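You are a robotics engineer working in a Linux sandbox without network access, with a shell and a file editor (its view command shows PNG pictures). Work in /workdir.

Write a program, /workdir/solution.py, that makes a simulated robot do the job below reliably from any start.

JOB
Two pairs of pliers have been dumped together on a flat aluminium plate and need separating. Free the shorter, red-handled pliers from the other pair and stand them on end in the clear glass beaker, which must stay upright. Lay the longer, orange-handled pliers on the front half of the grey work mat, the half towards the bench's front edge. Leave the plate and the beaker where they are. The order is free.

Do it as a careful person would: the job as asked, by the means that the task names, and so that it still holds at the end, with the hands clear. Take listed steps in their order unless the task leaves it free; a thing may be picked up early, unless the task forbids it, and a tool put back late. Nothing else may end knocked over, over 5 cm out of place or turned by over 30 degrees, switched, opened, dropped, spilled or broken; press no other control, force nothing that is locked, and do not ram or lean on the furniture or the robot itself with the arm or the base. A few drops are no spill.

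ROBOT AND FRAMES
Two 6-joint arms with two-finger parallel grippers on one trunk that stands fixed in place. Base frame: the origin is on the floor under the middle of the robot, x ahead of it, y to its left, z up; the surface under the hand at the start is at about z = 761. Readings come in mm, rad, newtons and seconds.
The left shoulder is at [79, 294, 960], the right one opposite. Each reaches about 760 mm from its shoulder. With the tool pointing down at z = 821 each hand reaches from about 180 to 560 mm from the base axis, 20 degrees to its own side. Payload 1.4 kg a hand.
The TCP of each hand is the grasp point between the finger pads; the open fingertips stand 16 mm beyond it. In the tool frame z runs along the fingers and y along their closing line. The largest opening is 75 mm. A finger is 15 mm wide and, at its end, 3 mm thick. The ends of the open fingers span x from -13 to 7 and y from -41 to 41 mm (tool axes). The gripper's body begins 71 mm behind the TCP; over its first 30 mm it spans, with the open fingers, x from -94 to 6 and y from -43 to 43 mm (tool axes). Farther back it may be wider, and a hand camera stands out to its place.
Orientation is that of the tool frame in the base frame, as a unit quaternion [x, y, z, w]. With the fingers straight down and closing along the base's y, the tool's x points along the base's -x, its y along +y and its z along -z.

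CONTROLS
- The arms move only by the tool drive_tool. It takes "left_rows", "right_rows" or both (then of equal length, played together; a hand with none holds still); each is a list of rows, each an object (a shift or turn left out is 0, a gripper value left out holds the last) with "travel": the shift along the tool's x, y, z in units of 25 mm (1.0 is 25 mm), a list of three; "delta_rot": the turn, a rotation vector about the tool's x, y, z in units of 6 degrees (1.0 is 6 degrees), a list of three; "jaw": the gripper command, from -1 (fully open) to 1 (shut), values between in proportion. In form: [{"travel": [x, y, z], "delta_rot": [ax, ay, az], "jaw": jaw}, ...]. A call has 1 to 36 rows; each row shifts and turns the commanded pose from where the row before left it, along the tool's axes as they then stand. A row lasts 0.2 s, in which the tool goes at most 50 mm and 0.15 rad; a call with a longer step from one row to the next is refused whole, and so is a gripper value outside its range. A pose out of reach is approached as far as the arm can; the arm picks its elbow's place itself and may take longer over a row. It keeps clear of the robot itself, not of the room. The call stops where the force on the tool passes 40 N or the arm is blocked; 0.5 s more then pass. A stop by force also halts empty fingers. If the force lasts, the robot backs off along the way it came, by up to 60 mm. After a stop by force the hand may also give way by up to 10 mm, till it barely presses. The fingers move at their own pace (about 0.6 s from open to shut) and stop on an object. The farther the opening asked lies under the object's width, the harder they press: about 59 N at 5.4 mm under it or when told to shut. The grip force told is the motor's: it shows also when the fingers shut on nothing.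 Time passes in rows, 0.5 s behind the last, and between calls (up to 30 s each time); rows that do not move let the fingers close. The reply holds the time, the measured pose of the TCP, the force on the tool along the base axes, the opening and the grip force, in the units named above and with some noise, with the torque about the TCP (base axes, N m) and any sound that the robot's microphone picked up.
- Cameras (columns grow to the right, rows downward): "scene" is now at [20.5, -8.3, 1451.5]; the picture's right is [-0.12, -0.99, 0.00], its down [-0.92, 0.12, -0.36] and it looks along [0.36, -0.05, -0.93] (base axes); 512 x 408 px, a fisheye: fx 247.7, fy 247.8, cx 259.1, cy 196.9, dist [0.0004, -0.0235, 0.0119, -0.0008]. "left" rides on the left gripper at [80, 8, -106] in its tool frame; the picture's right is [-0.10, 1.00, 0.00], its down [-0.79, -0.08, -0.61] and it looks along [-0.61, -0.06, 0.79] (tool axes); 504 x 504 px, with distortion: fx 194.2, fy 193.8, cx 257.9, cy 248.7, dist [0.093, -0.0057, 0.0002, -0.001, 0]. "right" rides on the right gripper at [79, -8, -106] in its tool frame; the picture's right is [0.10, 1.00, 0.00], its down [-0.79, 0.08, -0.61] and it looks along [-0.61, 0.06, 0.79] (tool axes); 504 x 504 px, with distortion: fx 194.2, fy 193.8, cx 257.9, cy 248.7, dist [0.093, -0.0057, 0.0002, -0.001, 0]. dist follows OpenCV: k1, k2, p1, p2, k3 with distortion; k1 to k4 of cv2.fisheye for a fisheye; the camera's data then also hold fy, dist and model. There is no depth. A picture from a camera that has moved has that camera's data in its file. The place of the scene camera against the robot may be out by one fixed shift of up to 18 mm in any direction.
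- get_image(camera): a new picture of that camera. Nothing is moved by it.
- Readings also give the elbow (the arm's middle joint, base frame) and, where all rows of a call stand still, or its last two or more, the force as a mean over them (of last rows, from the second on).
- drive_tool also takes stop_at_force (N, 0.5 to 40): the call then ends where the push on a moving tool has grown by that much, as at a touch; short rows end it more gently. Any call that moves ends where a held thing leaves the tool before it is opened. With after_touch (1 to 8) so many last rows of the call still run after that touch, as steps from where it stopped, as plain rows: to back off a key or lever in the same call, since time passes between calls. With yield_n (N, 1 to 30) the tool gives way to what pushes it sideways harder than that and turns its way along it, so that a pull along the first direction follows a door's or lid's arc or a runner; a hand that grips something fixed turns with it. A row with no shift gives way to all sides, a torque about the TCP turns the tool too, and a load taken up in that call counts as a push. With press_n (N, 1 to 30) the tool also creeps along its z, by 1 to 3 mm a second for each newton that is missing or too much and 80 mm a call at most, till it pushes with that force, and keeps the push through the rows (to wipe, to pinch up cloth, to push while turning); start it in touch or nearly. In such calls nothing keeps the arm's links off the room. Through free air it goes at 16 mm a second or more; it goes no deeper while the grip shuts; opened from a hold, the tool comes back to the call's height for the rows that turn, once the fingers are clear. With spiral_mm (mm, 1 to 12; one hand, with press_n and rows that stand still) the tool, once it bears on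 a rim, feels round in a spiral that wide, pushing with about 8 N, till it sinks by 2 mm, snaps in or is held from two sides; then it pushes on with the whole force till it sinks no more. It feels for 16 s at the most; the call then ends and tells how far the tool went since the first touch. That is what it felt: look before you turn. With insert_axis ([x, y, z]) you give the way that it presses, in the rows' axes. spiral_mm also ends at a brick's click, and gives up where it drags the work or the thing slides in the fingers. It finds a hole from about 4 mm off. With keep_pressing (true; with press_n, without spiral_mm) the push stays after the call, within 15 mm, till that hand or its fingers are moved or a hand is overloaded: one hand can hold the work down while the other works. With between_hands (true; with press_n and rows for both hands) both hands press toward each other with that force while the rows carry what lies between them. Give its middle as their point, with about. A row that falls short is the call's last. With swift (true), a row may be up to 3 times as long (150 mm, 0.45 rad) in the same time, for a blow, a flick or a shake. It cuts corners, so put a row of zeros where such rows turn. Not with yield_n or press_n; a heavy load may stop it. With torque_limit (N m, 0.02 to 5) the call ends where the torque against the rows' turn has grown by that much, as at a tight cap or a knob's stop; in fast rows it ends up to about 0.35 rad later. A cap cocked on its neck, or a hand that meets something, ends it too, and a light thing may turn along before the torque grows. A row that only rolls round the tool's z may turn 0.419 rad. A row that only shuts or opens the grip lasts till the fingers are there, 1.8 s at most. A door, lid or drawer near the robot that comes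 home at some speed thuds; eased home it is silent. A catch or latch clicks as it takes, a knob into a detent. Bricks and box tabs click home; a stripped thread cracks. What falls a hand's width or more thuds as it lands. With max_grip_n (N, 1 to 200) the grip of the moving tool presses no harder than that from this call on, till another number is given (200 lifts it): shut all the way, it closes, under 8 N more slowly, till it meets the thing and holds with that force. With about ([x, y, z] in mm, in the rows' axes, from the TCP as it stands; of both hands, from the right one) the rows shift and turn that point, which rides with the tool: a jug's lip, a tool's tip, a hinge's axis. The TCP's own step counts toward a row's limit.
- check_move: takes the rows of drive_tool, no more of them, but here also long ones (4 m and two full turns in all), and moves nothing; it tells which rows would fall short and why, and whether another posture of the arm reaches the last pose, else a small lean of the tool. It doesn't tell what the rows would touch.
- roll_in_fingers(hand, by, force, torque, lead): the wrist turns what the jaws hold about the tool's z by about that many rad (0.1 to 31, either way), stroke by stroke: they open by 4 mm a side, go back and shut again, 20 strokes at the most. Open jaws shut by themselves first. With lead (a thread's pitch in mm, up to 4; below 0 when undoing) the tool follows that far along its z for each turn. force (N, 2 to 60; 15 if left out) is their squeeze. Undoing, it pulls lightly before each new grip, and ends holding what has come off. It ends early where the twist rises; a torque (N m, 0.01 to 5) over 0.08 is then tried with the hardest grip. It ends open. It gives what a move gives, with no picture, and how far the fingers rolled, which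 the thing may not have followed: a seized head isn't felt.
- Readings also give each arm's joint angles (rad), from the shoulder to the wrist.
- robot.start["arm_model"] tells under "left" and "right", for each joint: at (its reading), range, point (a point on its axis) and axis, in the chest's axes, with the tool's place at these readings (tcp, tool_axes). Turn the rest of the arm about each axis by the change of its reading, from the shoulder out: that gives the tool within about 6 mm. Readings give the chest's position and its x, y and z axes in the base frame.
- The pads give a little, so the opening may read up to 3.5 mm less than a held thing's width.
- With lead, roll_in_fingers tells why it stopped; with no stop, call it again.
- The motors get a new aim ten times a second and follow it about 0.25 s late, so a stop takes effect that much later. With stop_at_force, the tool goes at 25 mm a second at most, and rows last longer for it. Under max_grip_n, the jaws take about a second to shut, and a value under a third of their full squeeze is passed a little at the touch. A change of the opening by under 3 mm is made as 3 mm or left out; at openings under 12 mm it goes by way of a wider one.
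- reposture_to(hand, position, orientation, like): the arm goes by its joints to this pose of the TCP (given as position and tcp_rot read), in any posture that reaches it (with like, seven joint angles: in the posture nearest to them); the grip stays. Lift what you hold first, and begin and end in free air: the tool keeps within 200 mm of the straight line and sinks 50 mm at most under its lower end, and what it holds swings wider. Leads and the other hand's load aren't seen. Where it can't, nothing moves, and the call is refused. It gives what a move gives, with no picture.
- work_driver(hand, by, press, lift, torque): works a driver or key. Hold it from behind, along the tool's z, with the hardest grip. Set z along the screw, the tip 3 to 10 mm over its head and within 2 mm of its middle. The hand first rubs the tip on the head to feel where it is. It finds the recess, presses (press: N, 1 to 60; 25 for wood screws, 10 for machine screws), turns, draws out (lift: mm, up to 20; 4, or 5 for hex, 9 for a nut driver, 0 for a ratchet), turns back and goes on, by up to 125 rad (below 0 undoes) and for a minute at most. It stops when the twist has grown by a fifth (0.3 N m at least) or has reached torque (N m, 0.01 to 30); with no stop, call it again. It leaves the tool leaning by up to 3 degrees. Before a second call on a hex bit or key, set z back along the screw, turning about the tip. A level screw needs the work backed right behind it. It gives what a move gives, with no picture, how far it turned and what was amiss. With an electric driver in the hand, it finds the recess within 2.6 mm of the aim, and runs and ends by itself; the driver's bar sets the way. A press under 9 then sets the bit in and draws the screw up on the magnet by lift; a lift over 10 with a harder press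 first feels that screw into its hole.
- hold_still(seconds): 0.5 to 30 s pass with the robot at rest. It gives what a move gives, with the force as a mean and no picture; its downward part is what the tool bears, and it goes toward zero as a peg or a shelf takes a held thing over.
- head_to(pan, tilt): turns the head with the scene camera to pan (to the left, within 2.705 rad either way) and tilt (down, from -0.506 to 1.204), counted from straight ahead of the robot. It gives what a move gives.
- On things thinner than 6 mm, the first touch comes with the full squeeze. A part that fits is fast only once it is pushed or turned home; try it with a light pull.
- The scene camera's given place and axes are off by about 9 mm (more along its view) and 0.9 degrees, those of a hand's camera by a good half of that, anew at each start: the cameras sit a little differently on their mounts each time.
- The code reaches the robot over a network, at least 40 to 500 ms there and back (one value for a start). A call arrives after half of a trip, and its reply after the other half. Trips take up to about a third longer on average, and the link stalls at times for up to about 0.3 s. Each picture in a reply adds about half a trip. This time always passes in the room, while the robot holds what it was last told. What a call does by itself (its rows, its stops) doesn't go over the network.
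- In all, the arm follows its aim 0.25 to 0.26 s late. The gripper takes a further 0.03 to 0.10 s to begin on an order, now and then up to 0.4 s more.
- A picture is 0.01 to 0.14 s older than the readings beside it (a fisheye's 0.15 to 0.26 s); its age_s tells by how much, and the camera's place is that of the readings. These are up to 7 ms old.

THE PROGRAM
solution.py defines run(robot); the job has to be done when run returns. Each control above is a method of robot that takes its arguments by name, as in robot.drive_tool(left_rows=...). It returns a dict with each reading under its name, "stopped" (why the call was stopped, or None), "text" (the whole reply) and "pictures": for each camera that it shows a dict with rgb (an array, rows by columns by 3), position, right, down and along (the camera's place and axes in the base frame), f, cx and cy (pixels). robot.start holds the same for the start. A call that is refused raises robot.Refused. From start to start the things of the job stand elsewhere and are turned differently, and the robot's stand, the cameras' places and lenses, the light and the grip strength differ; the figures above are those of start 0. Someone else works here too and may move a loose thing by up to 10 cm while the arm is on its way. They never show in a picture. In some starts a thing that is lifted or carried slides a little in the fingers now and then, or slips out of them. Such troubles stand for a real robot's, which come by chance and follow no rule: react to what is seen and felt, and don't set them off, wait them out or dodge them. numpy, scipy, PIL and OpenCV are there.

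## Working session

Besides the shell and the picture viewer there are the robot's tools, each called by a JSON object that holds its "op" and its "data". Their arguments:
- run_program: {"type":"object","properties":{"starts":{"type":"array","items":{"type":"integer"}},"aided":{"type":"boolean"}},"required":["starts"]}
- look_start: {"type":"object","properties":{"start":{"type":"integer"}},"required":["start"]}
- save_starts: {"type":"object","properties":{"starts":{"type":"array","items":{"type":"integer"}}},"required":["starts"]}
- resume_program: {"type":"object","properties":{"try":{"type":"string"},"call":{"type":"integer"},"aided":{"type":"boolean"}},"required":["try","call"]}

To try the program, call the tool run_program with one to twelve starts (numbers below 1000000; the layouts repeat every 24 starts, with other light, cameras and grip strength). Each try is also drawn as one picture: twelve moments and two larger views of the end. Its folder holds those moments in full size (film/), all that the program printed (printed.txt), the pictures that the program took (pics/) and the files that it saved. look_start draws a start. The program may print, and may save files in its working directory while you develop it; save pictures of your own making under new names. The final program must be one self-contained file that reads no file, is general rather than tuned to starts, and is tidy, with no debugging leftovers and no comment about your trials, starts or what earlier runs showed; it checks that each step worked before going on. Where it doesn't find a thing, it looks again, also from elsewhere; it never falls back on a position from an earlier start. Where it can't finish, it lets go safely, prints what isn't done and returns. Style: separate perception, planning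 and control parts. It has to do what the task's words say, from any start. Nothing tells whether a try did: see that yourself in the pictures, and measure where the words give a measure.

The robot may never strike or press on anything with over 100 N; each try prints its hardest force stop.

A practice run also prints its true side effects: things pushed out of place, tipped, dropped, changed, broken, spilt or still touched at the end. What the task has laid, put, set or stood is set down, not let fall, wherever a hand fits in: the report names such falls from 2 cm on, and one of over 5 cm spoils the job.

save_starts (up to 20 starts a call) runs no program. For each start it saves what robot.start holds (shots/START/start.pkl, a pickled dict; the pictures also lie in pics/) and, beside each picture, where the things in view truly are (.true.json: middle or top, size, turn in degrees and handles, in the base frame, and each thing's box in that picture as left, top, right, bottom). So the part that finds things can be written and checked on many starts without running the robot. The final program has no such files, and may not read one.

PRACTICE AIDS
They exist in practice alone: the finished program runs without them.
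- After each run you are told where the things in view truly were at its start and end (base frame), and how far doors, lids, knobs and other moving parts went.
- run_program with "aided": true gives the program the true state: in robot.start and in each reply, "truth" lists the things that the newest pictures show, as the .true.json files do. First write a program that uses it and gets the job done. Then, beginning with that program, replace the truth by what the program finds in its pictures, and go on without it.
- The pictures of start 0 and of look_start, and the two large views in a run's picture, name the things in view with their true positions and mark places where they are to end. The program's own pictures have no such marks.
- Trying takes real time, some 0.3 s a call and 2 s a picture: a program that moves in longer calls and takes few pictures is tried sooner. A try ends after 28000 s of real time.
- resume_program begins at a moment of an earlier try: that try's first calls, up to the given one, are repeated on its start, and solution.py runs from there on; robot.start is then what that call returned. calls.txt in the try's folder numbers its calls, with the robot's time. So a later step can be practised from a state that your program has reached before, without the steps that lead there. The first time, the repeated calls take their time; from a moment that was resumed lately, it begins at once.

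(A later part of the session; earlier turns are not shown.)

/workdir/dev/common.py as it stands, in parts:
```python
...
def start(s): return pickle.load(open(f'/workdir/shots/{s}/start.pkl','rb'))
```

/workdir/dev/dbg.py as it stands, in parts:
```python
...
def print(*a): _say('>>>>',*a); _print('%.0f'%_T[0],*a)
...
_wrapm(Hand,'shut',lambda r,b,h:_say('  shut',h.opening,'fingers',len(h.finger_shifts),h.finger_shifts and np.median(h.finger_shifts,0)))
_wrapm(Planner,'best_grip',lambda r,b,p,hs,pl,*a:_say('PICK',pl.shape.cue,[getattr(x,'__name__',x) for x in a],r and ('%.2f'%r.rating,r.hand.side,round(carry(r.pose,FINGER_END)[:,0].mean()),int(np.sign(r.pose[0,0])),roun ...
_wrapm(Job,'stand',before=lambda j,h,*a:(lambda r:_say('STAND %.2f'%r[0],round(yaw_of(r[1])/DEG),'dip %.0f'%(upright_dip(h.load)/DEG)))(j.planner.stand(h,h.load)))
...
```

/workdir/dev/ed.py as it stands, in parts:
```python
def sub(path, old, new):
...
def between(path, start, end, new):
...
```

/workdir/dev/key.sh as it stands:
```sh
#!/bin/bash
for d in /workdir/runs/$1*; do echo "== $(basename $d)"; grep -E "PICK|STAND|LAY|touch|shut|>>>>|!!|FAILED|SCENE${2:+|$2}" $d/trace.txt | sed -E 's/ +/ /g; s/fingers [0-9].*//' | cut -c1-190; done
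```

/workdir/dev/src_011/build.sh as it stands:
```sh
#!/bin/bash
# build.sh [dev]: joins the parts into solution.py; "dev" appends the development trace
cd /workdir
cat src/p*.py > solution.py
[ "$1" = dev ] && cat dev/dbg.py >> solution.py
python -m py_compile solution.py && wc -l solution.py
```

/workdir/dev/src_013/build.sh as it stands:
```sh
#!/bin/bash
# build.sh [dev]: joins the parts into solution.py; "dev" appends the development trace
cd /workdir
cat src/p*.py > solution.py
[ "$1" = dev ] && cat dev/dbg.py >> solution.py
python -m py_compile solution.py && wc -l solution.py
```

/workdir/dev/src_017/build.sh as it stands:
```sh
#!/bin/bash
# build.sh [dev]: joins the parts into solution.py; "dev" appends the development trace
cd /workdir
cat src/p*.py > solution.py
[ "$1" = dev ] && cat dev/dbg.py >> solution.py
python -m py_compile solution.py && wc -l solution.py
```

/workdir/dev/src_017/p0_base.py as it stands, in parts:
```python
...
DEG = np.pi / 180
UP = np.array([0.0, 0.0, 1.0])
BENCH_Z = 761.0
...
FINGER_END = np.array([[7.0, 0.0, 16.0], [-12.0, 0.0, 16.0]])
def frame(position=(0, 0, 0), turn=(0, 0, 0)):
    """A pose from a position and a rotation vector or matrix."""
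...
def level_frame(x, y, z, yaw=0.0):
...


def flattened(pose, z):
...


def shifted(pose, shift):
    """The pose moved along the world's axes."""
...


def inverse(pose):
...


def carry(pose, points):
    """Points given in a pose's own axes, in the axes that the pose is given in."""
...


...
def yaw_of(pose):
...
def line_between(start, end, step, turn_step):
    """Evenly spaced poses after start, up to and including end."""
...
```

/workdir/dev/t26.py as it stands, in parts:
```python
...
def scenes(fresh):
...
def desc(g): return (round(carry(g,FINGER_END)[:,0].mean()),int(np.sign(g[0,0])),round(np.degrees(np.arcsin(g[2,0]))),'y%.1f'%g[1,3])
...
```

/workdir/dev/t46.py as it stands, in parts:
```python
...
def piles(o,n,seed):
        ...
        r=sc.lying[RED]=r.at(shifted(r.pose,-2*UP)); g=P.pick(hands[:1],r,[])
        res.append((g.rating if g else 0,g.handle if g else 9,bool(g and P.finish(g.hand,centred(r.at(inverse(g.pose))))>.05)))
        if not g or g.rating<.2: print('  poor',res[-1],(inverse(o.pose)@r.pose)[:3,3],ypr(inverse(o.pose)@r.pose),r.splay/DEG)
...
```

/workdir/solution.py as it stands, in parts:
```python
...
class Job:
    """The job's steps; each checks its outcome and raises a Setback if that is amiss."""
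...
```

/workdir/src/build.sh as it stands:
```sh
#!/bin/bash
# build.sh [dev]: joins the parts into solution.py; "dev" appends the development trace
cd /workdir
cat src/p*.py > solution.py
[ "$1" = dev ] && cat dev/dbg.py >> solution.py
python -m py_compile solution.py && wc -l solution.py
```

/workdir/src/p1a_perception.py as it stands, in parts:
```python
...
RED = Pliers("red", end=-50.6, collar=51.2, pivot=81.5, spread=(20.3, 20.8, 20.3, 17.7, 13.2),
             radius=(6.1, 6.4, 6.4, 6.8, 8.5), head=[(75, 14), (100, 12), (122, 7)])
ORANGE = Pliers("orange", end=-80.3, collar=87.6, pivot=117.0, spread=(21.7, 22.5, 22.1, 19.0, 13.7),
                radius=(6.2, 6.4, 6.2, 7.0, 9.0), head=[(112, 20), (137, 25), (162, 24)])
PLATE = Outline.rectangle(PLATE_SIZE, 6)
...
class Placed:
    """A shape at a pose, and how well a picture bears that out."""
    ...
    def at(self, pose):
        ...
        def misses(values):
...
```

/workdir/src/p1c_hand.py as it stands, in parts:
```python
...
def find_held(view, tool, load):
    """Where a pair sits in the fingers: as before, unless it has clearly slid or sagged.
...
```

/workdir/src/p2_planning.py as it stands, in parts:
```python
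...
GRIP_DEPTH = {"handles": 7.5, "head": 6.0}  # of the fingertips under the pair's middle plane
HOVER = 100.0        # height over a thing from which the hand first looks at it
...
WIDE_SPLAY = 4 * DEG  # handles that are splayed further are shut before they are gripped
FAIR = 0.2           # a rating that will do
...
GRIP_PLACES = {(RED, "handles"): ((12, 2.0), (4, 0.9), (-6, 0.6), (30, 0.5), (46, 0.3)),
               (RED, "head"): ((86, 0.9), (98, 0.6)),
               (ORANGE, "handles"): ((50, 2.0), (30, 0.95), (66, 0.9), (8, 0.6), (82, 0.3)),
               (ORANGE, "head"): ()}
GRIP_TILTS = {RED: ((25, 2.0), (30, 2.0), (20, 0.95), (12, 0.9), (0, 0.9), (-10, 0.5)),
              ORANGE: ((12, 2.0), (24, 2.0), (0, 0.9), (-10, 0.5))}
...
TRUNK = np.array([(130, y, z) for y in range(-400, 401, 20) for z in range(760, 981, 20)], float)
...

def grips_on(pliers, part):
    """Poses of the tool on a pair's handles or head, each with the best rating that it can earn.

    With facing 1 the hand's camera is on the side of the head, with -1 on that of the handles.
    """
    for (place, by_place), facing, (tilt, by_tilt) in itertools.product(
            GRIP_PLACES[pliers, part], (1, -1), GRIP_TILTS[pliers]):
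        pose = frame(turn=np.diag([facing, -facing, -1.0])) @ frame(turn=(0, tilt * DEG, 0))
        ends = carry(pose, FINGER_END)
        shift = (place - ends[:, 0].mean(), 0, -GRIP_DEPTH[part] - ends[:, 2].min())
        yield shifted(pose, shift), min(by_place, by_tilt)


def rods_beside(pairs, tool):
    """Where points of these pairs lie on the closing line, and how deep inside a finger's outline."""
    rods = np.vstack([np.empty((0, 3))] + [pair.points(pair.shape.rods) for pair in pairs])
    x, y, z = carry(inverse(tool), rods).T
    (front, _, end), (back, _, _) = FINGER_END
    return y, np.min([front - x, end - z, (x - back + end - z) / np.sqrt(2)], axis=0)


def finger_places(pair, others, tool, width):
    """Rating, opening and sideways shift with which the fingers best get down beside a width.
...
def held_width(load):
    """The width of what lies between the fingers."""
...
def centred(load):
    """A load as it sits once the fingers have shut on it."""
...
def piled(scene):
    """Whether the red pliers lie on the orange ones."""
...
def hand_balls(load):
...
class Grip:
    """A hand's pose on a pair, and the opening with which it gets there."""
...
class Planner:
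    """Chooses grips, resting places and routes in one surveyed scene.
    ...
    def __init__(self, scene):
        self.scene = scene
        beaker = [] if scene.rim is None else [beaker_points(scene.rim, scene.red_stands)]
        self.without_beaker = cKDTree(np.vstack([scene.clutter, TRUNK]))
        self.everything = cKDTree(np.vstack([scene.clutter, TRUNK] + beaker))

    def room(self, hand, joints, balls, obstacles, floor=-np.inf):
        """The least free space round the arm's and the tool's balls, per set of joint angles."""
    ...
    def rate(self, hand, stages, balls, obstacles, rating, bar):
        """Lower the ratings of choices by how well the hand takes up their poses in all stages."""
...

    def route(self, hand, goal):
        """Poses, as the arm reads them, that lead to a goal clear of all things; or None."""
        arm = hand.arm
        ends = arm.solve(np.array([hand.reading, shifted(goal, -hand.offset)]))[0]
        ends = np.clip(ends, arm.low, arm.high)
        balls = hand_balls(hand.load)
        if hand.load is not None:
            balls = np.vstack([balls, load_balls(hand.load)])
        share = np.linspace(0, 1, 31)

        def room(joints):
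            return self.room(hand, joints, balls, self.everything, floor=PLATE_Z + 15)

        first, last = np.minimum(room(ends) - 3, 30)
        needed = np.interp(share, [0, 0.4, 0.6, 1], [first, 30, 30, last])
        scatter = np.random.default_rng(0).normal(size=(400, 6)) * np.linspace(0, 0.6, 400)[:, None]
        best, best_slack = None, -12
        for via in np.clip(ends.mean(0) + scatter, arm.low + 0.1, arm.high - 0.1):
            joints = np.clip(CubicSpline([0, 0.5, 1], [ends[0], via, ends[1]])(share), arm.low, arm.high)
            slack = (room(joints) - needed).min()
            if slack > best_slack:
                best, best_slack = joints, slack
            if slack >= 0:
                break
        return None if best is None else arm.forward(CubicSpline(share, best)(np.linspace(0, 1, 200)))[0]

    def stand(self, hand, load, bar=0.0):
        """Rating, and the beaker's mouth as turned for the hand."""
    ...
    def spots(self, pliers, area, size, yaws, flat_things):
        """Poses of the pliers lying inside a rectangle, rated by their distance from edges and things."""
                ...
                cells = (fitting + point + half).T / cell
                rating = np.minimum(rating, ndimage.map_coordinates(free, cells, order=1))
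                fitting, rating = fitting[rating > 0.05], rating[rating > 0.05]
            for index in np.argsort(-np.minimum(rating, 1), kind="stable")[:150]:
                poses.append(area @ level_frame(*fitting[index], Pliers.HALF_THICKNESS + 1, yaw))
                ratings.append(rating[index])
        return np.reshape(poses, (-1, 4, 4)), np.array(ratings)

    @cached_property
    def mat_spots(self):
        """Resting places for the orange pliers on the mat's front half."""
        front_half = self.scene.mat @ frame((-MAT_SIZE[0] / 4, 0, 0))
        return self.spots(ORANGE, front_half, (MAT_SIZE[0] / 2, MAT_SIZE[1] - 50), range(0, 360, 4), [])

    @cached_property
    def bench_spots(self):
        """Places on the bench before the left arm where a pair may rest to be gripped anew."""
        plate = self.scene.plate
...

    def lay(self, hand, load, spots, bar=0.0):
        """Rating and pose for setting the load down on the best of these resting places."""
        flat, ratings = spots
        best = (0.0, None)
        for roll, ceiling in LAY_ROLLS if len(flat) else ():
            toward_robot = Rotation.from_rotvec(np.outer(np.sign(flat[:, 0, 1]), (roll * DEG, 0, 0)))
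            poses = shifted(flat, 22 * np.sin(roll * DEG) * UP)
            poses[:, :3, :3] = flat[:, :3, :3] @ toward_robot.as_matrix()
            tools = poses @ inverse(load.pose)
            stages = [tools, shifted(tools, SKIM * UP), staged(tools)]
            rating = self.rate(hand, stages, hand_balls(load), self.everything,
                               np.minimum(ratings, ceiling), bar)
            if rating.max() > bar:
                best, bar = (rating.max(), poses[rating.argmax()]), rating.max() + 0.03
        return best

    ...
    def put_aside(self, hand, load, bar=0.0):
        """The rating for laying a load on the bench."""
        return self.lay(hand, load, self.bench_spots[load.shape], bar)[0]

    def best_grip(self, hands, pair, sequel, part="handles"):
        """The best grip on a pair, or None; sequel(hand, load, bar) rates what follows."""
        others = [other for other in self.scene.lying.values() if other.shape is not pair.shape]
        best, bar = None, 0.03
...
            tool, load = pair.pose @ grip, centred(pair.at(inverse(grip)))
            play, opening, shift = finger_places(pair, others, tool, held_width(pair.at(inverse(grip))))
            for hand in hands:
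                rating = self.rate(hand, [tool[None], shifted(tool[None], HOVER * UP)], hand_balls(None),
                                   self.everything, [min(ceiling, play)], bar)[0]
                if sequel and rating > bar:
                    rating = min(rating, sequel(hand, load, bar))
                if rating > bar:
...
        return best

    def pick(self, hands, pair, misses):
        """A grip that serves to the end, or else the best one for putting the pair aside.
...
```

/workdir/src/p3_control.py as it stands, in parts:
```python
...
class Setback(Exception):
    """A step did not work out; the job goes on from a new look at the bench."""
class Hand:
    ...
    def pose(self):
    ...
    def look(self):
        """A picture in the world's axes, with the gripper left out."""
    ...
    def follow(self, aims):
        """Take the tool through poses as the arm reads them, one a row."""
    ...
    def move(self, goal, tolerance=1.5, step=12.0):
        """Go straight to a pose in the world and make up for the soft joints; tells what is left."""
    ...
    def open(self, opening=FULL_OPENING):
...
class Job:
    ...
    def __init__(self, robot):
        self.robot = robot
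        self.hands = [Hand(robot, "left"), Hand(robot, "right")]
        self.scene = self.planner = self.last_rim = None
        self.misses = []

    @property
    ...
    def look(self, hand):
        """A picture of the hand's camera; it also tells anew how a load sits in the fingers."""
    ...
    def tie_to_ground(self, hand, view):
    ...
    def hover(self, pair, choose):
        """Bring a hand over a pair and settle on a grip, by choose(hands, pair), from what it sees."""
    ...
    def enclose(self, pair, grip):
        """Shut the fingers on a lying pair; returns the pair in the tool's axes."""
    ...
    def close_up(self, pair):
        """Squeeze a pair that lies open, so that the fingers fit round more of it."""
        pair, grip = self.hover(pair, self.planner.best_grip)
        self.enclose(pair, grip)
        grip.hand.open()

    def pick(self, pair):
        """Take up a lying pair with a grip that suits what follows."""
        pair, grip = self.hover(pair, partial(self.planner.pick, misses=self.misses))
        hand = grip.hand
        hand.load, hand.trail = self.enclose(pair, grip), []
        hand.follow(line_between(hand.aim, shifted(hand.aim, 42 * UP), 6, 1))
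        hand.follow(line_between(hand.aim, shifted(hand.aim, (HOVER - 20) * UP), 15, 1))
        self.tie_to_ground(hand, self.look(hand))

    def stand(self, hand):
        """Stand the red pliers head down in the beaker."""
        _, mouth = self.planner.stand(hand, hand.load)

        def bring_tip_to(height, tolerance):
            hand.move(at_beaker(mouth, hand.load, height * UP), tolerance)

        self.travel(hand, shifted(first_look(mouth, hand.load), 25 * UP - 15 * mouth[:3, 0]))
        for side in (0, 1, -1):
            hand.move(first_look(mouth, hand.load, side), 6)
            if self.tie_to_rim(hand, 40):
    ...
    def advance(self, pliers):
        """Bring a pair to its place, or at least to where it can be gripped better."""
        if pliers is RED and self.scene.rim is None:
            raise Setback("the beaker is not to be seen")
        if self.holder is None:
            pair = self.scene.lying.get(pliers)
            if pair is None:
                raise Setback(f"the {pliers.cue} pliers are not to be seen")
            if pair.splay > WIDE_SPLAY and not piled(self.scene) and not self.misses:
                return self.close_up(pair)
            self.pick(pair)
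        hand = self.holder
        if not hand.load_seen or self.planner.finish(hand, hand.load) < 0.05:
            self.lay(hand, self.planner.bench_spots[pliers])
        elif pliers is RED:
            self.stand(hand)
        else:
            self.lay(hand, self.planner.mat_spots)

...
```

```bash
cd /workdir && cat > /tmp/e2.py <<'EOF'
exec(open('dev/ed.py').read())
P0='src/p0_base.py'; P1='src/p1a_perception.py'; PC='src/p1c_hand.py'; P2='src/p2_planning.py'; P3='src/p3_control.py'
sub(P2,'(RED, "head"): ((86, 0.9), (98, 0.6)),','(RED, "head"): ((96, 0.9), (84, 0.6), (106, 0.5)),')
between(P2,'    @cached_property\n    def bench_spots','    def lay(self','''    def bench_spots(self, hand, pliers):
        """Places on the bench, left of the middle, where a hand can grip a pair anew."""
        if (hand.side, pliers) not in self.known_spots:
            plate = self.scene.plate
            covered = [] if plate is None else [carry(plate, PLATE.points * s) for s in np.linspace(0, 1, 12)]
            yaws = range(-165, -59, 15) if pliers is RED else range(0, 360, 15)
            poses, ratings = self.spots(pliers, level_frame(340, 200, BENCH_Z), (240, 440), yaws, covered)
            tools = poses @ next(grips_on(pliers, "handles"))[0]
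            self.known_spots[hand.side, pliers] = poses, np.maximum(self.reach(hand, tools, ratings), ratings / 10)
        return self.known_spots[hand.side, pliers]

''')
sub(P2,'''        self.everything = cKDTree(np.vstack([scene.clutter, TRUNK] + beaker))
''','''        self.everything = cKDTree(np.vstack([scene.clutter, TRUNK] + beaker))
        self.known_spots = {}
''')
sub(P2,'''    def route(self, hand, goal):''','''    def reach(self, hand, tools, rating, bar=0.0):
        """The same for coming down from above to these poses with open fingers."""
        return self.rate(hand, [tools, shifted(tools, HOVER * UP)], hand_balls(None), self.everything, rating, bar)

    def route(self, hand, goal):''')
sub(P2,'self.bench_spots[load.shape]','self.bench_spots(hand, load.shape)')
between(P2,'    def best_grip(',None,'''    def best_grip(self, hands, pair, part, sequel=None):
        """The best grip on a part of a pair, or None; sequel(hand, load, bar) rates what follows."""
        others = [other for other in self.scene.lying.values() if other.shape is not pair.shape]
        best, bar = None, 0.03
        for grip, ceiling in grips_on(pair.shape, part):
            tool, load = pair.pose @ grip, pair.at(inverse(grip))
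            play, opening, shift = finger_places(pair, others, tool, held_width(load))
            for hand in hands:
                rating = self.reach(hand, tool[None], [min(ceiling, play)], bar)[0]
                if sequel and rating > bar:
                    rating = min(rating, sequel(hand, centred(load), bar))
                if rating > bar:
                    best, bar = Grip(hand, part, grip @ frame((0, shift, 0)), opening, rating), rating + 0.03
        return best

    def choose(self, hands, pair, misses):
        """A grip that serves to the end, or else the best one for putting the pair aside.

        `misses` lists the parts on which a grip has just failed; those are trusted less.
        """
        def trust(grip):
            return grip.rating * 0.15 ** misses.count(grip.part) if grip else 0

        grips = [self.best_grip(hands, pair, "handles", self.finish)]
        if trust(grips[0]) < FAIR:
            grips += [self.best_grip(hands, pair, part, self.put_aside) for part in GRIP_DEPTH]
        return max(grips, key=trust)
''')
sub(P3,'self.planner.bench_spots[pliers])\n        elif','self.planner.bench_spots(hand, pliers))\n        elif')
sub(P3,'self.planner.bench_spots[pliers])\n            except','self.planner.bench_spots(self.holder, pliers))\n            except')
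EOF
python /tmp/e2.py && sed -i 's/P.pick(/P.choose(/g; s/g.handle if g else 9/(g.part=="head") if g else 9/' dev/t46.py && src/build.sh && cd dev && time python t46.py
```

```text
1601 solution.py
0 0.68 (12, 1, 20, 'y-5.7') 74.94164545606264
0 0.72 (12, 1, 25, 'y-5.5') 74.67818543478948
  poor (np.float64(0.12573878434194333), False, False) [-9.1 22.6 10.6] [  8.8   4.8 -30.4] 0.0
  poor (0, 9, False) [  4.3 -13.9   7.4] [  4.2  -1.1 -22.5] 0.0
4 0.76 (12, 1, 30, 'y-5.5') 74.8553538322677
4 0.90 (12, 1, 30, 'y-5.0') 74.8553538322677
  poor (0, 9, False) [-13.2 -12.    6.7] [  5.2  -1.  -21. ] 0.0
7 0.65 (12, 1, 25, 'y-5.8') 74.86109573224056
7 0.76 (4, 1, 25, 'y-5.8') 74.99833409311759
  poor (0, 9, False) [ 12.3 -13.1   7.3] [  3.1  -1.2 -22.1] 0.0
  poor (np.float64(0.1792033731328851), True, False) [ 6.5 10.7  6.1] [ 6.9 -3.1 -7.4] 12.0
11 0.67 (12, 1, 25, 'y-5.2') 74.80329461971985
11 0.69 (12, 1, 25, 'y-4.8') 74.80329461971985
  poor (0, 9, False) [-0.9 33.7  7.4] [ -5.4  -0.7 -23.4] 0.0
  poor (0, 9, False) [21.  17.   7.8] [-8.3 -0.4 24.8] 0.0
[0.0, 0.25, 0.37, 0.6, 0.94] (array([0., 1., 9.]), array([52, 23,  5])) 0.5625
real	0m34.010s
user	0m32.473s
sys	0m0.245s
```

```bash
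cd /workdir/dev && cat > t48.py <<'EOF'
from t46 import *
for n,sc,hands in scenes(0):
    if n not in (0,11,4,7): continue
    o=sc.lying[ORANGE]=Placed(ORANGE,flattened(sc.lying[ORANGE].pose,776)); P=Planner(sc)
    for r in piles(o,20,n):
        r=sc.lying[RED]=r.at(shifted(r.pose,-2*UP))
        if abs(ypr(r.pose)[2])<20: continue
        g=P.best_grip(hands[:1],r,'head',P.put_aside)
        if g and g.rating>.2: continue
        print(n,(inverse(o.pose)@r.pose)[:3,3],ypr(inverse(o.pose)@r.pose),'head at',carry(inverse(o.pose)@r.pose,(96,0,0)))
        for grip,c in list(grips_on(RED,'head'))[:12:2]:
            tool,load=r.pose@grip,r.at(inverse(grip))
            print('    ',desc(grip),np.round(finger_places(r,[o],tool,held_width(load)),2).tolist(),'%.2f %.2f'%(P.reach(hands[0],tool[None],[2])[0],P.put_aside(hands[0],centred(load))))
EOF
python t48.py | head -50
```

```text
0 [-9.1 22.6 10.6] [  8.8   4.8 -30.4] head at [85.5 37.3  2.6]
     (96, 1, 25, 'y0.0') [1.22, 69.36, 0.0] -0.21 1.04
     (96, 1, 20, 'y0.0') [1.22, 69.14, 0.0] -0.20 1.05
     (96, 1, 0, 'y0.0') [1.21, 68.24, 0.0] -0.31 1.02
     (96, -1, 25, 'y0.0') [1.54, 67.77, 0.0] -2.53 1.04
     (96, -1, 20, 'y0.0') [1.54, 68.14, 0.0] -2.33 1.04
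     (96, -1, 0, 'y0.0') [1.22, 69.04, 0.0] -0.88 1.02
0 [  4.3 -13.9   7.4] [  4.2  -1.1 -22.5] head at [100.   -6.8   9.3]
     (96, 1, 25, 'y0.0') [-0.0, 42.36, 0.0] -0.17 1.04
     (96, 1, 20, 'y0.0') [-0.0, 42.14, 0.0] -0.18 1.05
     (96, 1, 0, 'y0.0') [-0.0, 40.24, 0.0] -0.37 1.02
     (96, -1, 25, 'y0.0') [-0.0, 39.77, 0.0] -2.02 1.04
     (96, -1, 20, 'y0.0') [-0.0, 40.14, 0.0] -0.93 1.04
     (96, -1, 0, 'y0.0') [-0.0, 41.04, 0.0] -1.23 1.02
4 [ 2.3 26.5  9.2] [  0.3   1.1 -22.5] head at [98.3 27.   7.3]
     (96, 1, 25, 'y0.0') [1.3, 70.76, 0.0] -0.01 1.07
     (96, 1, 20, 'y0.0') [1.48, 70.73, 0.0] 0.00 1.07
     (96, 1, 0, 'y0.0') [1.47, 70.62, 0.0] -0.19 1.07
     (96, -1, 25, 'y0.0') [1.46, 70.43, 0.0] -2.08 1.07
     (96, -1, 20, 'y0.0') [1.47, 70.6, 0.0] -1.87 1.07
     (96, -1, 0, 'y0.0') [1.47, 70.72, 0.0] -1.01 1.07
4 [-13.2 -12.    6.7] [  5.2  -1.  -21. ] head at [82.4 -3.2  8.4]
     (96, 1, 25, 'y0.0') [-0.0, 40.36, 0.0] -0.50 1.07
     (96, 1, 20, 'y0.0') [-0.0, 40.14, 0.0] -0.46 1.07
     (96, 1, 0, 'y0.0') [-0.0, 35.24, 0.0] -0.55 1.07
     (96, -1, 25, 'y0.0') [0.95, 67.77, 0.0] -1.93 1.07
     (96, -1, 20, 'y0.0') [1.0, 68.14, 0.0] -1.70 1.07
     (96, -1, 0, 'y0.0') [-0.0, 33.04, 0.0] -0.03 1.07
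7 [ 12.3 -13.1   7.3] [  3.1  -1.2 -22.1] head at [108.1  -7.9   9.4]
     (96, 1, 25, 'y0.0') [-0.0, 44.36, 0.0] -0.99 1.07
     (96, 1, 20, 'y0.0') [-0.0, 44.14, 0.0] -0.93 1.06
     (96, 1, 0, 'y0.0') [-0.0, 43.24, 0.0] -0.92 1.04
     (96, -1, 25, 'y0.0') [-0.0, 43.77, 0.0] -1.97 1.07
     (96, -1, 20, 'y0.0') [-0.0, 43.14, 0.0] -1.73 1.07
     (96, -1, 0, 'y0.0') [-0.0, 43.04, 0.0] -1.40 1.06
11 [-0.9 33.7  7.4] [ -5.4  -0.7 -23.4] head at [94.7 24.7  8.5]
     (96, 1, 25, 'y0.0') [1.34, 69.36, 0.0] -0.38 1.05
     (96, 1, 20, 'y0.0') [1.52, 69.14, 0.0] -0.73 1.05
     (96, 1, 0, 'y0.0') [1.51, 68.24, 0.0] -0.61 1.05
     (96, -1, 25, 'y0.0') [1.54, 67.77, 0.0] -1.98 1.02
     (96, -1, 20, 'y0.0') [1.54, 68.14, 0.0] -1.83 1.02
     (96, -1, 0, 'y0.0') [1.52, 69.04, 0.0] -1.34 1.05
11 [-30.9  21.1   8.6] [-9.6  1.  27.5] head at [63.7  5.   7. ]
     (96, 1, 25, 'y0.0') [-0.0, 44.36, 0.0] 1.07 1.05
     (96, 1, 20, 'y0.0') [-0.0, 44.14, 0.0] 1.07 1.05
     (96, 1, 0, 'y0.0') [-0.0, 42.24, 0.0] 1.06 1.05
     (96, -1, 25, 'y0.0') [-0.0, 35.77, 0.0] 1.06 1.02
     (96, -1, 20, 'y0.0') [-0.0, 35.14, 0.0] 1.07 1.02
     (96, -1, 0, 'y0.0') [-0.0, 37.04, 0.0] 1.07 1.05
11 [21.  17.   7.8] [-8.3 -0.4 24.8] head at [116.    3.2   8.5]
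```

```bash
cd /workdir && cat > /tmp/e3.py <<'EOF'
exec(open('dev/ed.py').read())
P0='src/p0_base.py'; P1='src/p1a_perception.py'; PC='src/p1c_hand.py'; P2='src/p2_planning.py'; P3='src/p3_control.py'
between(P2,'def grips_on(pliers, part):','def rods_beside','''def grips_on(pair, part):
    """Poses of the tool on a pair, each with the best rating that it can earn.

    The fingers lie square on the handles, but stay level on the narrow head. With facing 1
    the hand's camera is on the side of the head, with -1 on that of the handles.
    """
    for (place, by_place), facing, (tilt, by_tilt) in itertools.product(
            GRIP_PLACES[pair.shape, part], (1, -1), GRIP_TILTS[pair.shape]):
        seat = frame((place, 0, 0))
        if part == "head":
            seat = inverse(pair.pose) @ level_frame(*carry(pair.pose, (place, 0, 0)), yaw_of(pair.pose))
        pose = frame(turn=np.diag([facing, -facing, -1.0])) @ frame(turn=(0, tilt * DEG, 0))
        ends = carry(pose, FINGER_END)
        shift = (-ends[:, 0].mean(), 0, -GRIP_DEPTH[part] - ends[:, 2].min())
        yield seat @ shifted(pose, shift), min(by_place, by_tilt)


''')
sub(P2,'grips_on(pair.shape, part)','grips_on(pair, part)')
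sub(P2,'grips_on(pliers, "handles")','grips_on(Placed(pliers, frame()), "handles")')
sub(P3,'''        pair, grip = self.hover(pair, self.planner.best_grip)
''','''        pair, grip = self.hover(pair, self.planner.squeeze)
''')
sub(P3,'partial(self.planner.pick, misses','partial(self.planner.choose, misses')
sub(P2,'''    def choose(self''','''    def squeeze(self, hands, pair):
        """The best grip for just shutting a pair, or None."""
        grips = filter(None, [self.best_grip(hands, pair, part) for part in GRIP_DEPTH])
        return max(grips, key=lambda grip: grip.rating, default=None)

    def choose(self''')
between(P3,'''            if pair.splay > WIDE_SPLAY and''','''            self.pick(pair)''','''            if pair.splay > WIDE_SPLAY and not (piled(self.scene) or self.misses or self.squeezed):
                return self.close_up(pair)
''')
sub(P3,'''        self.enclose(pair, grip)
        grip.hand.open()
''','''        self.enclose(pair, grip)
        grip.hand.open()
        self.squeezed = True
''')
sub(P3,'''        self.misses = []
''','''        self.misses, self.squeezed = [], False
''')
between(P3,'    def pick(self, pair):','    def stand(self, hand):','''    def pick(self, pair):
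        """Take up a lying pair with a grip that suits what follows."""
        self.squeezed = False
        under = [self.scene.lying[ORANGE]] if piled(self.scene) else []
        pair, grip = self.hover(pair, partial(self.planner.choose, misses=self.misses))
        hand = grip.hand
        hand.load, hand.trail = self.enclose(pair, grip), []
        low = hand.pose
        hand.follow(line_between(hand.aim, shifted(hand.aim, 42 * UP), 6, 1))
        hand.follow(line_between(hand.aim, shifted(hand.aim, (HOVER - 20) * UP), 15, 1))
        view = self.look(hand)
        if any(find_held(view, hand.pose, other.at(inverse(low) @ other.pose)) for other in under):
            hand.move(shifted(low, 3 * UP), 3)
            hand.open(grip.opening)
            self.misses.append(grip.part)
            raise Setback("the orange pliers came along")
        self.tie_to_ground(hand, view)

''')
EOF
python /tmp/e3.py && src/build.sh && cd dev && time python t46.py
```

```text
1620 solution.py
0 0.68 (12, 1, 20, 'y-5.7') 74.94164545606264
0 0.72 (12, 1, 25, 'y-5.5') 74.67818543478948
  poor (np.float64(0.12573878434194333), False, False) [-9.1 22.6 10.6] [  8.8   4.8 -30.4] 0.0
4 0.76 (12, 1, 30, 'y-5.5') 74.8553538322677
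4 0.90 (12, 1, 30, 'y-5.0') 74.8553538322677
7 0.65 (12, 1, 25, 'y-5.8') 74.86109573224056
7 0.76 (4, 1, 25, 'y-5.8') 74.99833409311759
11 0.67 (12, 1, 25, 'y-5.2') 74.80329461971985
11 0.69 (12, 1, 25, 'y-4.8') 74.80329461971985
  poor (np.float64(0.11717923908694086), True, False) [ 3.1 26.9  8.7] [  8.1   4.6 -25.6] 0.0
[0.26, 0.3, 0.49, 0.63, 0.94] (array([0., 1.]), array([51, 29])) 0.5625
real	0m38.715s
user	0m35.625s
sys	0m0.214s
```

```bash
cd /workdir && cat > dev/exp_head.py <<'EOF'

# ---- experiment: drop the red pair back on the pile a few times, regrip by the head ----
Job.ATTEMPTS=12; _drops=[0]; _pick=Job.pick
def _pick2(job,pair):
    if pair.shape is RED and piled(job.scene) and not job.misses: job.misses.append('handles')
    _pick(job,pair); h=job.holder
    if pair.shape is RED and _drops[0]<2:
        rng=np.random.default_rng(int(abs(job.robot.start['left_position'][0])*10)+_drops[0]); _drops[0]+=1
        o=job.scene.lying[ORANGE].pose
        goal=level_frame(*(o[:2,3]+rng.uniform(-1,1,2)*[22,15]),815,yaw_of(o)+rng.uniform(-14,14)*DEG)@frame(turn=(rng.uniform(-10,10)*DEG,0,0))
        h.move(shifted(goal,50*UP)@inverse(h.load.pose),8); h.move(goal@inverse(h.load.pose),5); h.open(); h.move(shifted(h.pose,70*UP),10); h.trail=[]
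        raise Setback('induced')
Job.pick=_pick2
EOF
sed -i "s/lambda r,b,p,hs,pl,\*a:_say('PICK'/lambda r,b,p,hs,pl,*a:_say('PICK'/" dev/dbg.py; src/build.sh dev && cat dev/exp_head.py >> solution.py
```

```text
1695 solution.py
```

{"op": "run_program", "data": {"starts": [17,11,6], "aided": true}}

```text
start 17: the program ran to its end; ended at 403 s after 244 calls; force stops 0; side effects: none; picture: runs/018_start17/film.png
truly, at the start (base frame, mm): pliers middle [370.0, 135.0, 789.0], turned -91.0 degrees; beaker top [349.0, -267.0, 765.0], turned -26.0 degrees; water pump pliers middle [370.0, 129.0, 777.0], turned -90.0 degrees; grey work mat top [580.0, 265.0, 762.0], turned -90.0 degrees; aluminium cooling plate middle [370.0, 130.0, 765.0], turned -90.0 degrees; lab beaker middle [347.0, -266.0, 808.0], turned -26.0 degrees; big fan flashlight button middle [540.0, 288.0, 910.0], slid to -0.0 (shut 0.0, open 1.0); big fan flashlight middle [573.0, 278.0, 882.0], turned 73.0 degrees; nail brush middle [510.0, -85.0, 778.0], turned -85.0 degrees; solder spool middle [541.0, -196.0, 782.0], turned -60.0 degrees; cotton swab middle [545.0, 5.0, 764.0], turned -10.0 degrees; big fan flashlight tail cap middle [574.0, 278.0, 772.0], turned 73.0 degrees; cotton swab middle [592.0, -94.0, 763.0], turned 4.0 degrees; cotton swab middle [596.0, -72.0, 763.0], turned -3.0 degrees; led board middle [600.0, 15.0, 764.0], turned -90.0 degrees
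truly, at the end (base frame, mm): pliers middle [369.0, 155.0, 789.0], turned -93.0 degrees; water pump pliers middle [368.0, 129.0, 777.0], turned -92.0 degrees; grey work mat top [580.0, 265.0, 762.0], turned -90.0 degrees; lab beaker middle [347.0, -266.0, 808.0], turned -26.0 degrees; big fan flashlight middle [573.0, 278.0, 882.0], turned 73.0 degrees; alcohol bottle cap middle [525.0, -635.0, 894.0], turned -80.0 degrees; soldering iron cord middle [543.0, -400.0, 767.0]; battery pack middle [570.0, 525.0, 816.0], turned 60.0 degrees; battery cell middle [532.0, 606.0, 799.0], turned -90.0 degrees; aluminium cooling plate middle [370.0, 130.0, 765.0], turned -90.0 degrees; alcohol bottle middle [525.0, -635.0, 830.0], turned -80.0 degrees; cell rack middle [515.0, 640.0, 776.0], turned -90.0 degrees; solder spool middle [541.0, -196.0, 782.0], turned -60.0 degrees; big fan flashlight tail cap middle [574.0, 278.0, 772.0], turned 73.0 degrees; battery cell middle [532.0, 674.0, 799.0], turned -20.0 degrees; soldering iron middle [644.0, -280.0, 807.0], turned 0.0 degrees
truly, parts that move: big fan flashlight button slides from 0 (shut) to 1 (open) mm: -0 at the start, -0 to -0 on the way, -0 at the end; fine tweezers arm turns from 0 (shut) to 2 (open) degrees: -0 at the start, -0 to -0 on the way, -0 at the end; big fan flashlight cooling fan turns from 0 (shut) to 360 (open) degrees: -0 at the start, -0 to -0 on the way, -0 at the end
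27 Setback: the red pliers are not where they were.
56 Setback: the red pliers are not where they were.
82 Setback: the red pliers are not where they were.
124 Setback: induced.
152 Setback: the red pliers are not where they were.
180 Setback: the red pliers are not where they were.
208 Setback: the red pliers are not where they were.
258 Setback: the fingers did not shut on the red pliers alone.
288 Setback: the red pliers are not where they were.
327 Setback: the red pliers have slipped out of the fingers.
369 Setback: induced.
394 Setback: the red pliers are not where they were.
403 Not done: the red pliers do not stand in the beaker.
403 Not done: the orange pliers do not lie on the mat's front half.
T 403

start 11: the program ran to its end; ended at 302 s after 223 calls; force stops 0; side effects: none; picture: runs/018_start11/film.png
truly, at the start (base frame, mm): pliers middle [420.0, 135.0, 789.0], turned -91.0 degrees; beaker top [446.0, -98.0, 765.0], turned -114.0 degrees; water pump pliers middle [420.0, 129.0, 777.0], turned -90.0 degrees; grey work mat top [630.0, 265.0, 762.0], turned -90.0 degrees; aluminium cooling plate middle [420.0, 130.0, 765.0], turned -90.0 degrees; lab beaker middle [447.0, -96.0, 808.0], turned -114.0 degrees; big fan flashlight middle [623.0, 278.0, 882.0], turned 73.0 degrees; big fan flashlight tail cap middle [624.0, 278.0, 772.0], turned 73.0 degrees; cotton swab middle [595.0, 5.0, 764.0], turned -10.0 degrees; nail brush middle [560.0, -85.0, 778.0], turned -85.0 degrees; led board middle [650.0, 15.0, 764.0], turned -90.0 degrees; solder spool middle [591.0, -196.0, 782.0], turned -60.0 degrees; fine tweezers arm middle [684.0, -4.0, 765.0], turned to -0.0 degrees (shut 0.0, open 2.0)
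truly, at the end (base frame, mm): pliers middle [459.0, -89.0, 850.0], turned -97.0 degrees; beaker top [448.0, -100.0, 765.0], turned -115.0 degrees; water pump pliers middle [569.0, 204.0, 770.0], turned 91.0 degrees; grey work mat top [630.0, 265.0, 762.0], turned -90.0 degrees; big fan flashlight middle [623.0, 278.0, 882.0], turned 73.0 degrees; alcohol bottle cap middle [575.0, -635.0, 894.0], turned -80.0 degrees; aluminium cooling plate middle [420.0, 130.0, 765.0], turned -90.0 degrees; soldering iron cord middle [593.0, -400.0, 767.0]; lab beaker middle [449.0, -99.0, 808.0], turned -115.0 degrees; battery pack middle [620.0, 525.0, 816.0], turned 60.0 degrees; alcohol bottle middle [575.0, -635.0, 830.0], turned -80.0 degrees; battery cell middle [582.0, 606.0, 799.0], turned -90.0 degrees
truly, parts that move: fine tweezers arm turns from 0 (shut) to 2 (open) degrees: -0 at the start, -0 to -0 on the way, -0 at the end; big fan flashlight button slides from 0 (shut) to 1 (open) mm: -0 at the start, -0 to -0 on the way, -0 at the end; charger go key slides from 0 (shut) to 2 (open) mm: -0 at the start, -0 to -0 on the way, -0 at the end; charger lid turns from 0 (shut) to 105 (open) degrees: -0 at the start, -0 to -0 on the way, -0 at the end; big fan flashlight cooling fan turns from 0 (shut) to 360 (open) degrees: -0 at the start, -0 to -0 on the way, -0 at the end
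42 Setback: induced.
88 Setback: induced.
159 Setback: the red pliers are not where they were.
T 302

start 6: the program ran to its end; ended at 496 s after 314 calls; force stops 0; side effects: none; picture: runs/018_start6/film.png
truly, at the start (base frame, mm): pliers middle [370.0, 85.0, 789.0], turned -91.0 degrees; beaker top [293.0, -127.0, 765.0], turned -137.0 degrees; water pump pliers middle [370.0, 79.0, 777.0], turned -90.0 degrees; grey work mat top [580.0, 215.0, 762.0], turned -90.0 degrees; big fan flashlight button middle [540.0, 238.0, 910.0], slid to -0.0 (shut 0.0, open 1.0); big fan flashlight middle [573.0, 228.0, 882.0], turned 73.0 degrees; lab beaker middle [294.0, -126.0, 808.0], turned -137.0 degrees; aluminium cooling plate middle [370.0, 80.0, 765.0], turned -90.0 degrees; big fan flashlight tail cap middle [574.0, 228.0, 772.0], turned 73.0 degrees; nail brush middle [510.0, -135.0, 778.0], turned -85.0 degrees; battery pack middle [570.0, 475.0, 816.0], turned 60.0 degrees; cotton swab middle [545.0, -45.0, 764.0], turned -10.0 degrees; solder spool middle [541.0, -246.0, 782.0], turned -60.0 degrees; battery cell middle [532.0, 556.0, 799.0], turned -90.0 degrees; led board middle [600.0, -35.0, 764.0], turned -90.0 degrees; solder spool middle [723.0, 109.0, 783.0], turned -113.0 degrees
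truly, at the end (base frame, mm): pliers middle [307.0, -131.0, 851.0], turned 172.0 degrees; water pump pliers middle [522.0, 168.0, 770.0], turned 92.0 degrees; grey work mat top [580.0, 215.0, 762.0], turned -90.0 degrees; lab beaker middle [294.0, -126.0, 808.0], turned -137.0 degrees; big fan flashlight middle [573.0, 228.0, 882.0], turned 73.0 degrees; battery pack middle [570.0, 475.0, 816.0], turned 60.0 degrees; battery cell middle [532.0, 556.0, 799.0], turned -90.0 degrees; soldering iron cord middle [543.0, -450.0, 767.0]; alcohol bottle cap middle [525.0, -685.0, 894.0], turned -80.0 degrees; cell rack middle [515.0, 590.0, 776.0], turned -90.0 degrees; solder spool middle [541.0, -246.0, 782.0], turned -60.0 degrees; battery cell middle [532.0, 624.0, 799.0], turned -20.0 degrees; alcohol bottle middle [525.0, -685.0, 830.0], turned -80.0 degrees; soldering iron middle [644.0, -330.0, 807.0], turned 0.0 degrees; aluminium cooling plate middle [370.0, 79.0, 765.0], turned -90.0 degrees
truly, parts that move: big fan flashlight button slides from 0 (shut) to 1 (open) mm: -0 at the start, -0 to -0 on the way, -0 at the end; fine tweezers arm turns from 0 (shut) to 2 (open) degrees: -0 at the start, -0 to -0 on the way, -0 at the end; charger go key slides from 0 (shut) to 2 (open) mm: -0 at the start, -0 to -0 on the way, -0 at the end; big fan flashlight cooling fan turns from 0 (shut) to 360 (open) degrees: -0 at the start, -0 to -0 on the way, -0 at the end
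58 Setback: induced.
112 Setback: induced.
158 Setback: the red pliers have slipped out of the fingers.
211 Setback: the red pliers have slipped out of the fingers.
251 Setback: the red pliers have slipped out of the fingers.
368 Setback: the orange pliers have slipped out of the fingers.
409 Setback: the orange pliers have slipped out of the fingers.
T 496
```

```bash
cd /workdir && dev/key.sh 018_start6 held | cut -c1-150 | head -90; dev/key.sh 018_start17 near | cut -c1-130 | head -24
```

```text
== 018_start6
 7.9 #3 SCENE plate [372.6 66.1] rim [ 296.4 -140.1] stands False {'orange': [374, 106, 775, -89, 0, 75], 'red': [383, 107, 787, -92, 1, 94]}
 7.9 PICK red ['handles', 'finish'] ('0.83', 'left', 12, 1, 25, -4.8, 75)
 7.9 PICK red ['handles', 'put_aside'] ('0.90', 'left', 12, -1, 12, -4.7, 75)
 7.9 PICK red ['head', 'put_aside'] ('0.64', 'left', 96, -1, 1, 0.1, 69)
 22.1 #4 near FAILED 18/17 [371.3 109.2 775.3] [-89.4 -1.6 -0.5] splay -0.1
 22.1 PICK red ['handles', 'finish'] None
 22.1 PICK red ['handles', 'put_aside'] ('1.04', 'left', 12, -1, 25, -3.8, 75)
 22.1 PICK red ['head', 'put_aside'] ('0.90', 'left', 95, -1, 7, 1.8, 69)
 43.1 shut 24.5 
 47.4 #8 held 62/64 change [-0.4 -2.1 -0. ] [ 1. 0.3 -0.4] grip at [95.1 2.5 11.4] splay 0.5
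 47.4 #8 held FAILED 6/8 change [ 5.8 -4.9 -44.7] [ -3.3 -26.3 0.5] grip at [112.6 12.8 25.8] splay -0.1
 57.5 >>>> Setback: induced.
 65.8 #9 SCENE plate [372.3 66.6] rim [ 296.1 -139.8] stands False {'orange': [374, 107, 775, -90, 0, 66], 'red': [366, 111, 787, -83, 0, 94]}
 65.8 PICK red ['handles', 'finish'] ('0.76', 'left', 12, 1, 30, 6.0, 75)
 65.8 PICK red ['handles', 'put_aside'] ('0.90', 'left', 12, -1, 12, 5.5, 75)
 65.8 PICK red ['head', 'put_aside'] ('0.90', 'left', 96, -1, 1, -0.0, 69)
 79.2 #10 near FAILED 19/16 [372. 105.6 775.5] [-89.3 -1.2 0.2] splay 0.1
 79.2 PICK red ['handles', 'finish'] ('0.53', 'left', 12, 1, 25, 5.2, 75)
 79.2 PICK red ['handles', 'put_aside'] ('1.02', 'left', 12, -1, 25, 4.2, 75)
 79.2 PICK red ['head', 'put_aside'] ('0.90', 'left', 95, -1, 9, 1.0, 69)
 99.5 shut 24.1 
103.8 #14 held 65/67 change [ 0.1 -2. 0.1] [ 1.1 -0. -0.1] grip at [94.4 1.2 10.1] splay 0.3
103.8 #14 held FAILED 10/19 change [-54.2 -2.4 -70. ] [-1.2 3.5 2.7] grip at [136.1 11.1 109. ] splay -0.0
112.0 >>>> Setback: induced.
120.1 #15 SCENE plate [372.4 66.6] rim [ 296.2 -139.9] stands False {'orange': [374, 107, 775, -89, 0, 73], 'red': [361, 121, 787, -77, -1, 93]}
120.1 PICK red ['handles', 'finish'] ('0.60', 'left', -6, 1, 25, 8.3, 75)
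120.1 PICK red ['handles', 'put_aside'] ('0.70', 'left', 12, -1, 12, 8.2, 75)
120.1 PICK red ['head', 'put_aside'] ('0.59', 'left', 96, -1, 1, -0.1, 69)
133.2 #16 near FAILED 26/23 [373.7 97.5 775.8] [-89.6 -1.7 -0.2] splay 0.1
133.2 PICK red ['handles', 'finish'] ('0.88', 'left', 4, 1, 30, 0.0, 75)
133.2 PICK red ['handles', 'put_aside'] ('1.05', 'left', 12, -1, 25, 0.0, 74)
133.2 PICK red ['head', 'put_aside'] ('0.90', 'left', 95, -1, 11, 1.1, 69)
153.9 shut 24.1 
157.7 !! drive_tool stopped in row 3 (left hand): the held thing left the tool; the commanded pose is now the measured one | []
157.7 >>>> Setback: the red pliers have slipped out of the fingers.
165.8 #20 SCENE plate [372.6 66.3] rim [ 296.5 -140.2] stands False {'orange': [374, 107, 775, -90, 0, 79], 'red': [358, 113, 787, -76, -1, 92]}
165.8 PICK red ['handles', 'finish'] ('0.48', 'left', -6, 1, 30, 0.0, 58)
165.8 PICK red ['handles', 'put_aside'] ('0.62', 'left', 12, -1, 12, 8.5, 75)
165.8 PICK red ['head', 'put_aside'] ('0.50', 'left', 84, -1, -9, -0.1, 71)
179.5 #21 near FAILED 25/23 [373.9 115. 774.9] [-87.9 -1.6 -0.1] splay 0.2
179.5 PICK red ['handles', 'finish'] ('0.26', 'left', -6, 1, 30, 0.0, 59)
179.5 PICK red ['handles', 'put_aside'] ('0.57', 'left', 12, -1, 12, 7.0, 75)
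179.5 PICK red ['head', 'put_aside'] ('0.90', 'left', 95, -1, 10, -2.7, 69)
200.4 shut 25.2 
204.4 #25 held 65/67 change [-0.4 -0.3 -0.1] [0.3 0.6 0.1] grip at [93.3 -2.5 9.4] splay 0.3
204.4 #25 held FAILED 6/25 change [44.3 -0.6 -9.1] [ 1.3 -11.4 2.1] grip at [47.2 1.1 32.9] splay 0.1
204.4 LAY 1.07 (array([340., 295., 769.]), array([-90., 0., 0.]))
208.7 #26 held 65/67 change [-0.2 0.2 -0.2] [-0.1 0.2 0. ] grip at [93.4 -2.4 10. ] splay 0.3
210.6 !! drive_tool stopped in row 3 (left hand): the held thing left the tool; the commanded pose is now the measured one | []
210.6 >>>> Setback: the red pliers have slipped out of the fingers.
220.1 #27 SCENE plate [372.4 66.6] rim [ 296. -139.6] stands False {'orange': [374, 107, 775, -90, 0, 94], 'red': [301, 332, 769, -90, 0, 91]}
220.1 PICK red ['handles', 'finish'] ('0.95', 'left', 12, 1, 20, 0.0, 74)
228.5 PICK red ['handles', 'finish'] ('0.95', 'left', 12, 1, 20, 0.0, 74)
231.2 #29 plate FAILED 27/28
235.9 #30 plate FAILED 21/22
239.2 #31 plate FAILED 16/16
246.5 touch True tips z 760.5 lag [-0.8 0.4 9.6]
248.0 shut 53.7 
251.3 !! drive_tool stopped in row 1 (left hand): the held thing left the tool; the commanded pose is now the measured one | []
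251.3 >>>> Setback: the red pliers have slipped out of the fingers.
255.9 #32 SCENE plate [372.4 66.3] rim [ 296.2 -140. ] stands False {'orange': [374, 107, 775, -90, 0, 94], 'red': [299, 339, 769, -89, 0, 91]}
255.9 PICK red ['handles', 'finish'] ('0.95', 'left', 12, 1, 20, 0.0, 74)
264.6 PICK red ['handles', 'finish'] ('0.87', 'left', 12, 1, 20, 0.0, 75)
268.0 #34 plate FAILED 23/24
272.7 #35 plate FAILED 0/0
275.2 #36 plate FAILED 0/14
281.2 touch True tips z 760.2 lag [-0.8 -3.1 11. ]
282.7 shut 53.4 
286.8 #37 held 56/63 change [-0.4 0.3 -0. ] [-0.6 0.2 -0. ] grip at [ 9.3 -0.4 14.1] splay 0.4
286.8 STAND 1.01 -120 dip 22
301.1 #38 held 55/63 change [-0.4 -0.2 -0. ] [ 1.4 -0.2 0.2] grip at [ 9.8 -0.3 14.1] splay 0.2
303.9 #39 held 56/64 change [-0.4 -0.2 -0.1] [-0.2 0.1 0.1] grip at [10.2 -0.1 14.1] splay 0.1
309.6 #40 held 59/64 change [-0.1 0.2 -0.1] [-0. -0.2 -0. ] grip at [10.4 -0.3 14.2] splay 0.1
309.6 #40 rim FAILED 25/48 [-3.4 -0.2 3.4] [-0. -1.8 3.3]
312.1 #41 held 57/64 change [-0.1 0. -0.1] [ 0.1 -0.3 -0.1] grip at [10.6 -0.4 14.2] splay 0.2
320.3 touch True lowest z 768.4 ypr [-130.6 89.8 169.8] lag [-1.3 1.8 -0.3]
320.3 #42 held 53/64 change [-0.1 0. -0.1] [-0. -0.5 -0.1] grip at [10.8 -0.4 14.2] splay 0.2
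336.6 #43 SCENE plate [372.4 66.4] rim [ 296.4 -140.1] stands True {'orange': [374, 107, 775, -90, 0, 94]}
336.6 PICK orange ['handles', 'finish'] ('0.78', 'left', 30, 1, 12, 0.0, 74)
347.4 PICK orange ['handles', 'finish'] ('0.74', 'left', 50, 1, 24, 0.0, 74)
362.2 touch True tips z 769.4 lag [ 2.5 -2.8 8.7]
363.7 shut 52.4 
367.7 !! drive_tool stopped in row 4 (left hand): the held thing left the tool; the commanded pose is now the measured one | []
367.7 >>>> Setback: the orange pliers have slipped out of the fingers.
373.5 #48 SCENE plate [372.8 65.8] rim [ 296.7 -140.7] stands True {'orange': [364, 115, 776, -90, 0, 94]}
373.5 PICK orange ['handles', 'finish'] ('0.77', 'left', 50, 1, 24, 0.0, 74)
386.0 PICK orange ['handles', 'finish'] ('0.77', 'left', 50, 1, 24, 0.0, 74)
403.5 touch True tips z 769.4 lag [ 2.7 -4.4 11.5]
405.0 shut 52.4 
== 018_start17
 8.3 #3 SCENE plate [352.8 123.7] rim [ 335.3 -272.5] stands False {'orange': [355, 164, 776, -90, 0, 81], 'red': [364, 164, 787, 
 8.3 PICK red ['handles', 'finish'] ('0.89', 'left', 12, 1, 20, -4.5, 75)
 8.3 PICK red ['handles', 'put_aside'] ('1.01', 'left', 12, -1, 25, -4.2, 75)
 8.3 PICK red ['head', 'put_aside'] ('0.90', 'left', 96, 1, 23, 0.2, 70)
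 17.5 #4 near 84/94 [365.4 163.7 781.9] [-90.8 -12.9 25.4] splay 1.2
 17.5 #4 near FAILED 19/24 [355.4 164. 775.7] [-89.6 -1.4 -0.7] splay -0.4
 17.5 PICK red ['handles', 'finish'] None
 17.5 PICK red ['handles', 'put_aside'] ('0.30', 'left', 46, -1, 25, -7.0, 75)
 17.5 PICK red ['head', 'put_aside'] ('0.90', 'left', 96, 1, 11, 6.1, 69)
 21.8 #5 near 59/74 [367.2 162.8 782.5] [-92.4 -13.2 24.8] splay 1.0
 24.3 #6 plate FAILED 39/43
 24.3 #6 near 49/66 [360.6 160.4 782.4] [-93.7 -12.2 20.8] splay 0.4
 27.0 #7 near FAILED 27/45 [360.6 162. 781.5] [-89. -13.7 18.8] splay 0.6
 27.0 >>>> Setback: the red pliers are not where they were.
 37.3 #8 SCENE plate [352.7 124.5] rim [ 335.3 -272.3] stands False {'orange': [355, 165, 775, -90, 0, 80], 'red': [364, 166, 787,
 37.3 PICK red ['handles', 'finish'] ('0.92', 'left', 12, 1, 20, -4.5, 75)
 37.3 PICK red ['handles', 'put_aside'] ('1.02', 'left', 12, -1, 25, -4.2, 75)
 37.3 PICK red ['head', 'put_aside'] ('0.90', 'left', 96, 1, 23, 0.2, 70)
 47.6 #9 near 90/94 [365. 165.7 778.8] [-91.2 -10.3 24.2] splay 1.3
 47.6 #9 near FAILED 19/25 [355.1 164.9 775.5] [-89.6 -1.5 -0.5] splay -0.2
 47.6 PICK red ['handles', 'finish'] None
 47.6 PICK red ['handles', 'put_aside'] None
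 47.6 PICK red ['head', 'put_aside'] ('0.90', 'left', 96, 1, 13, 5.8, 70)
```

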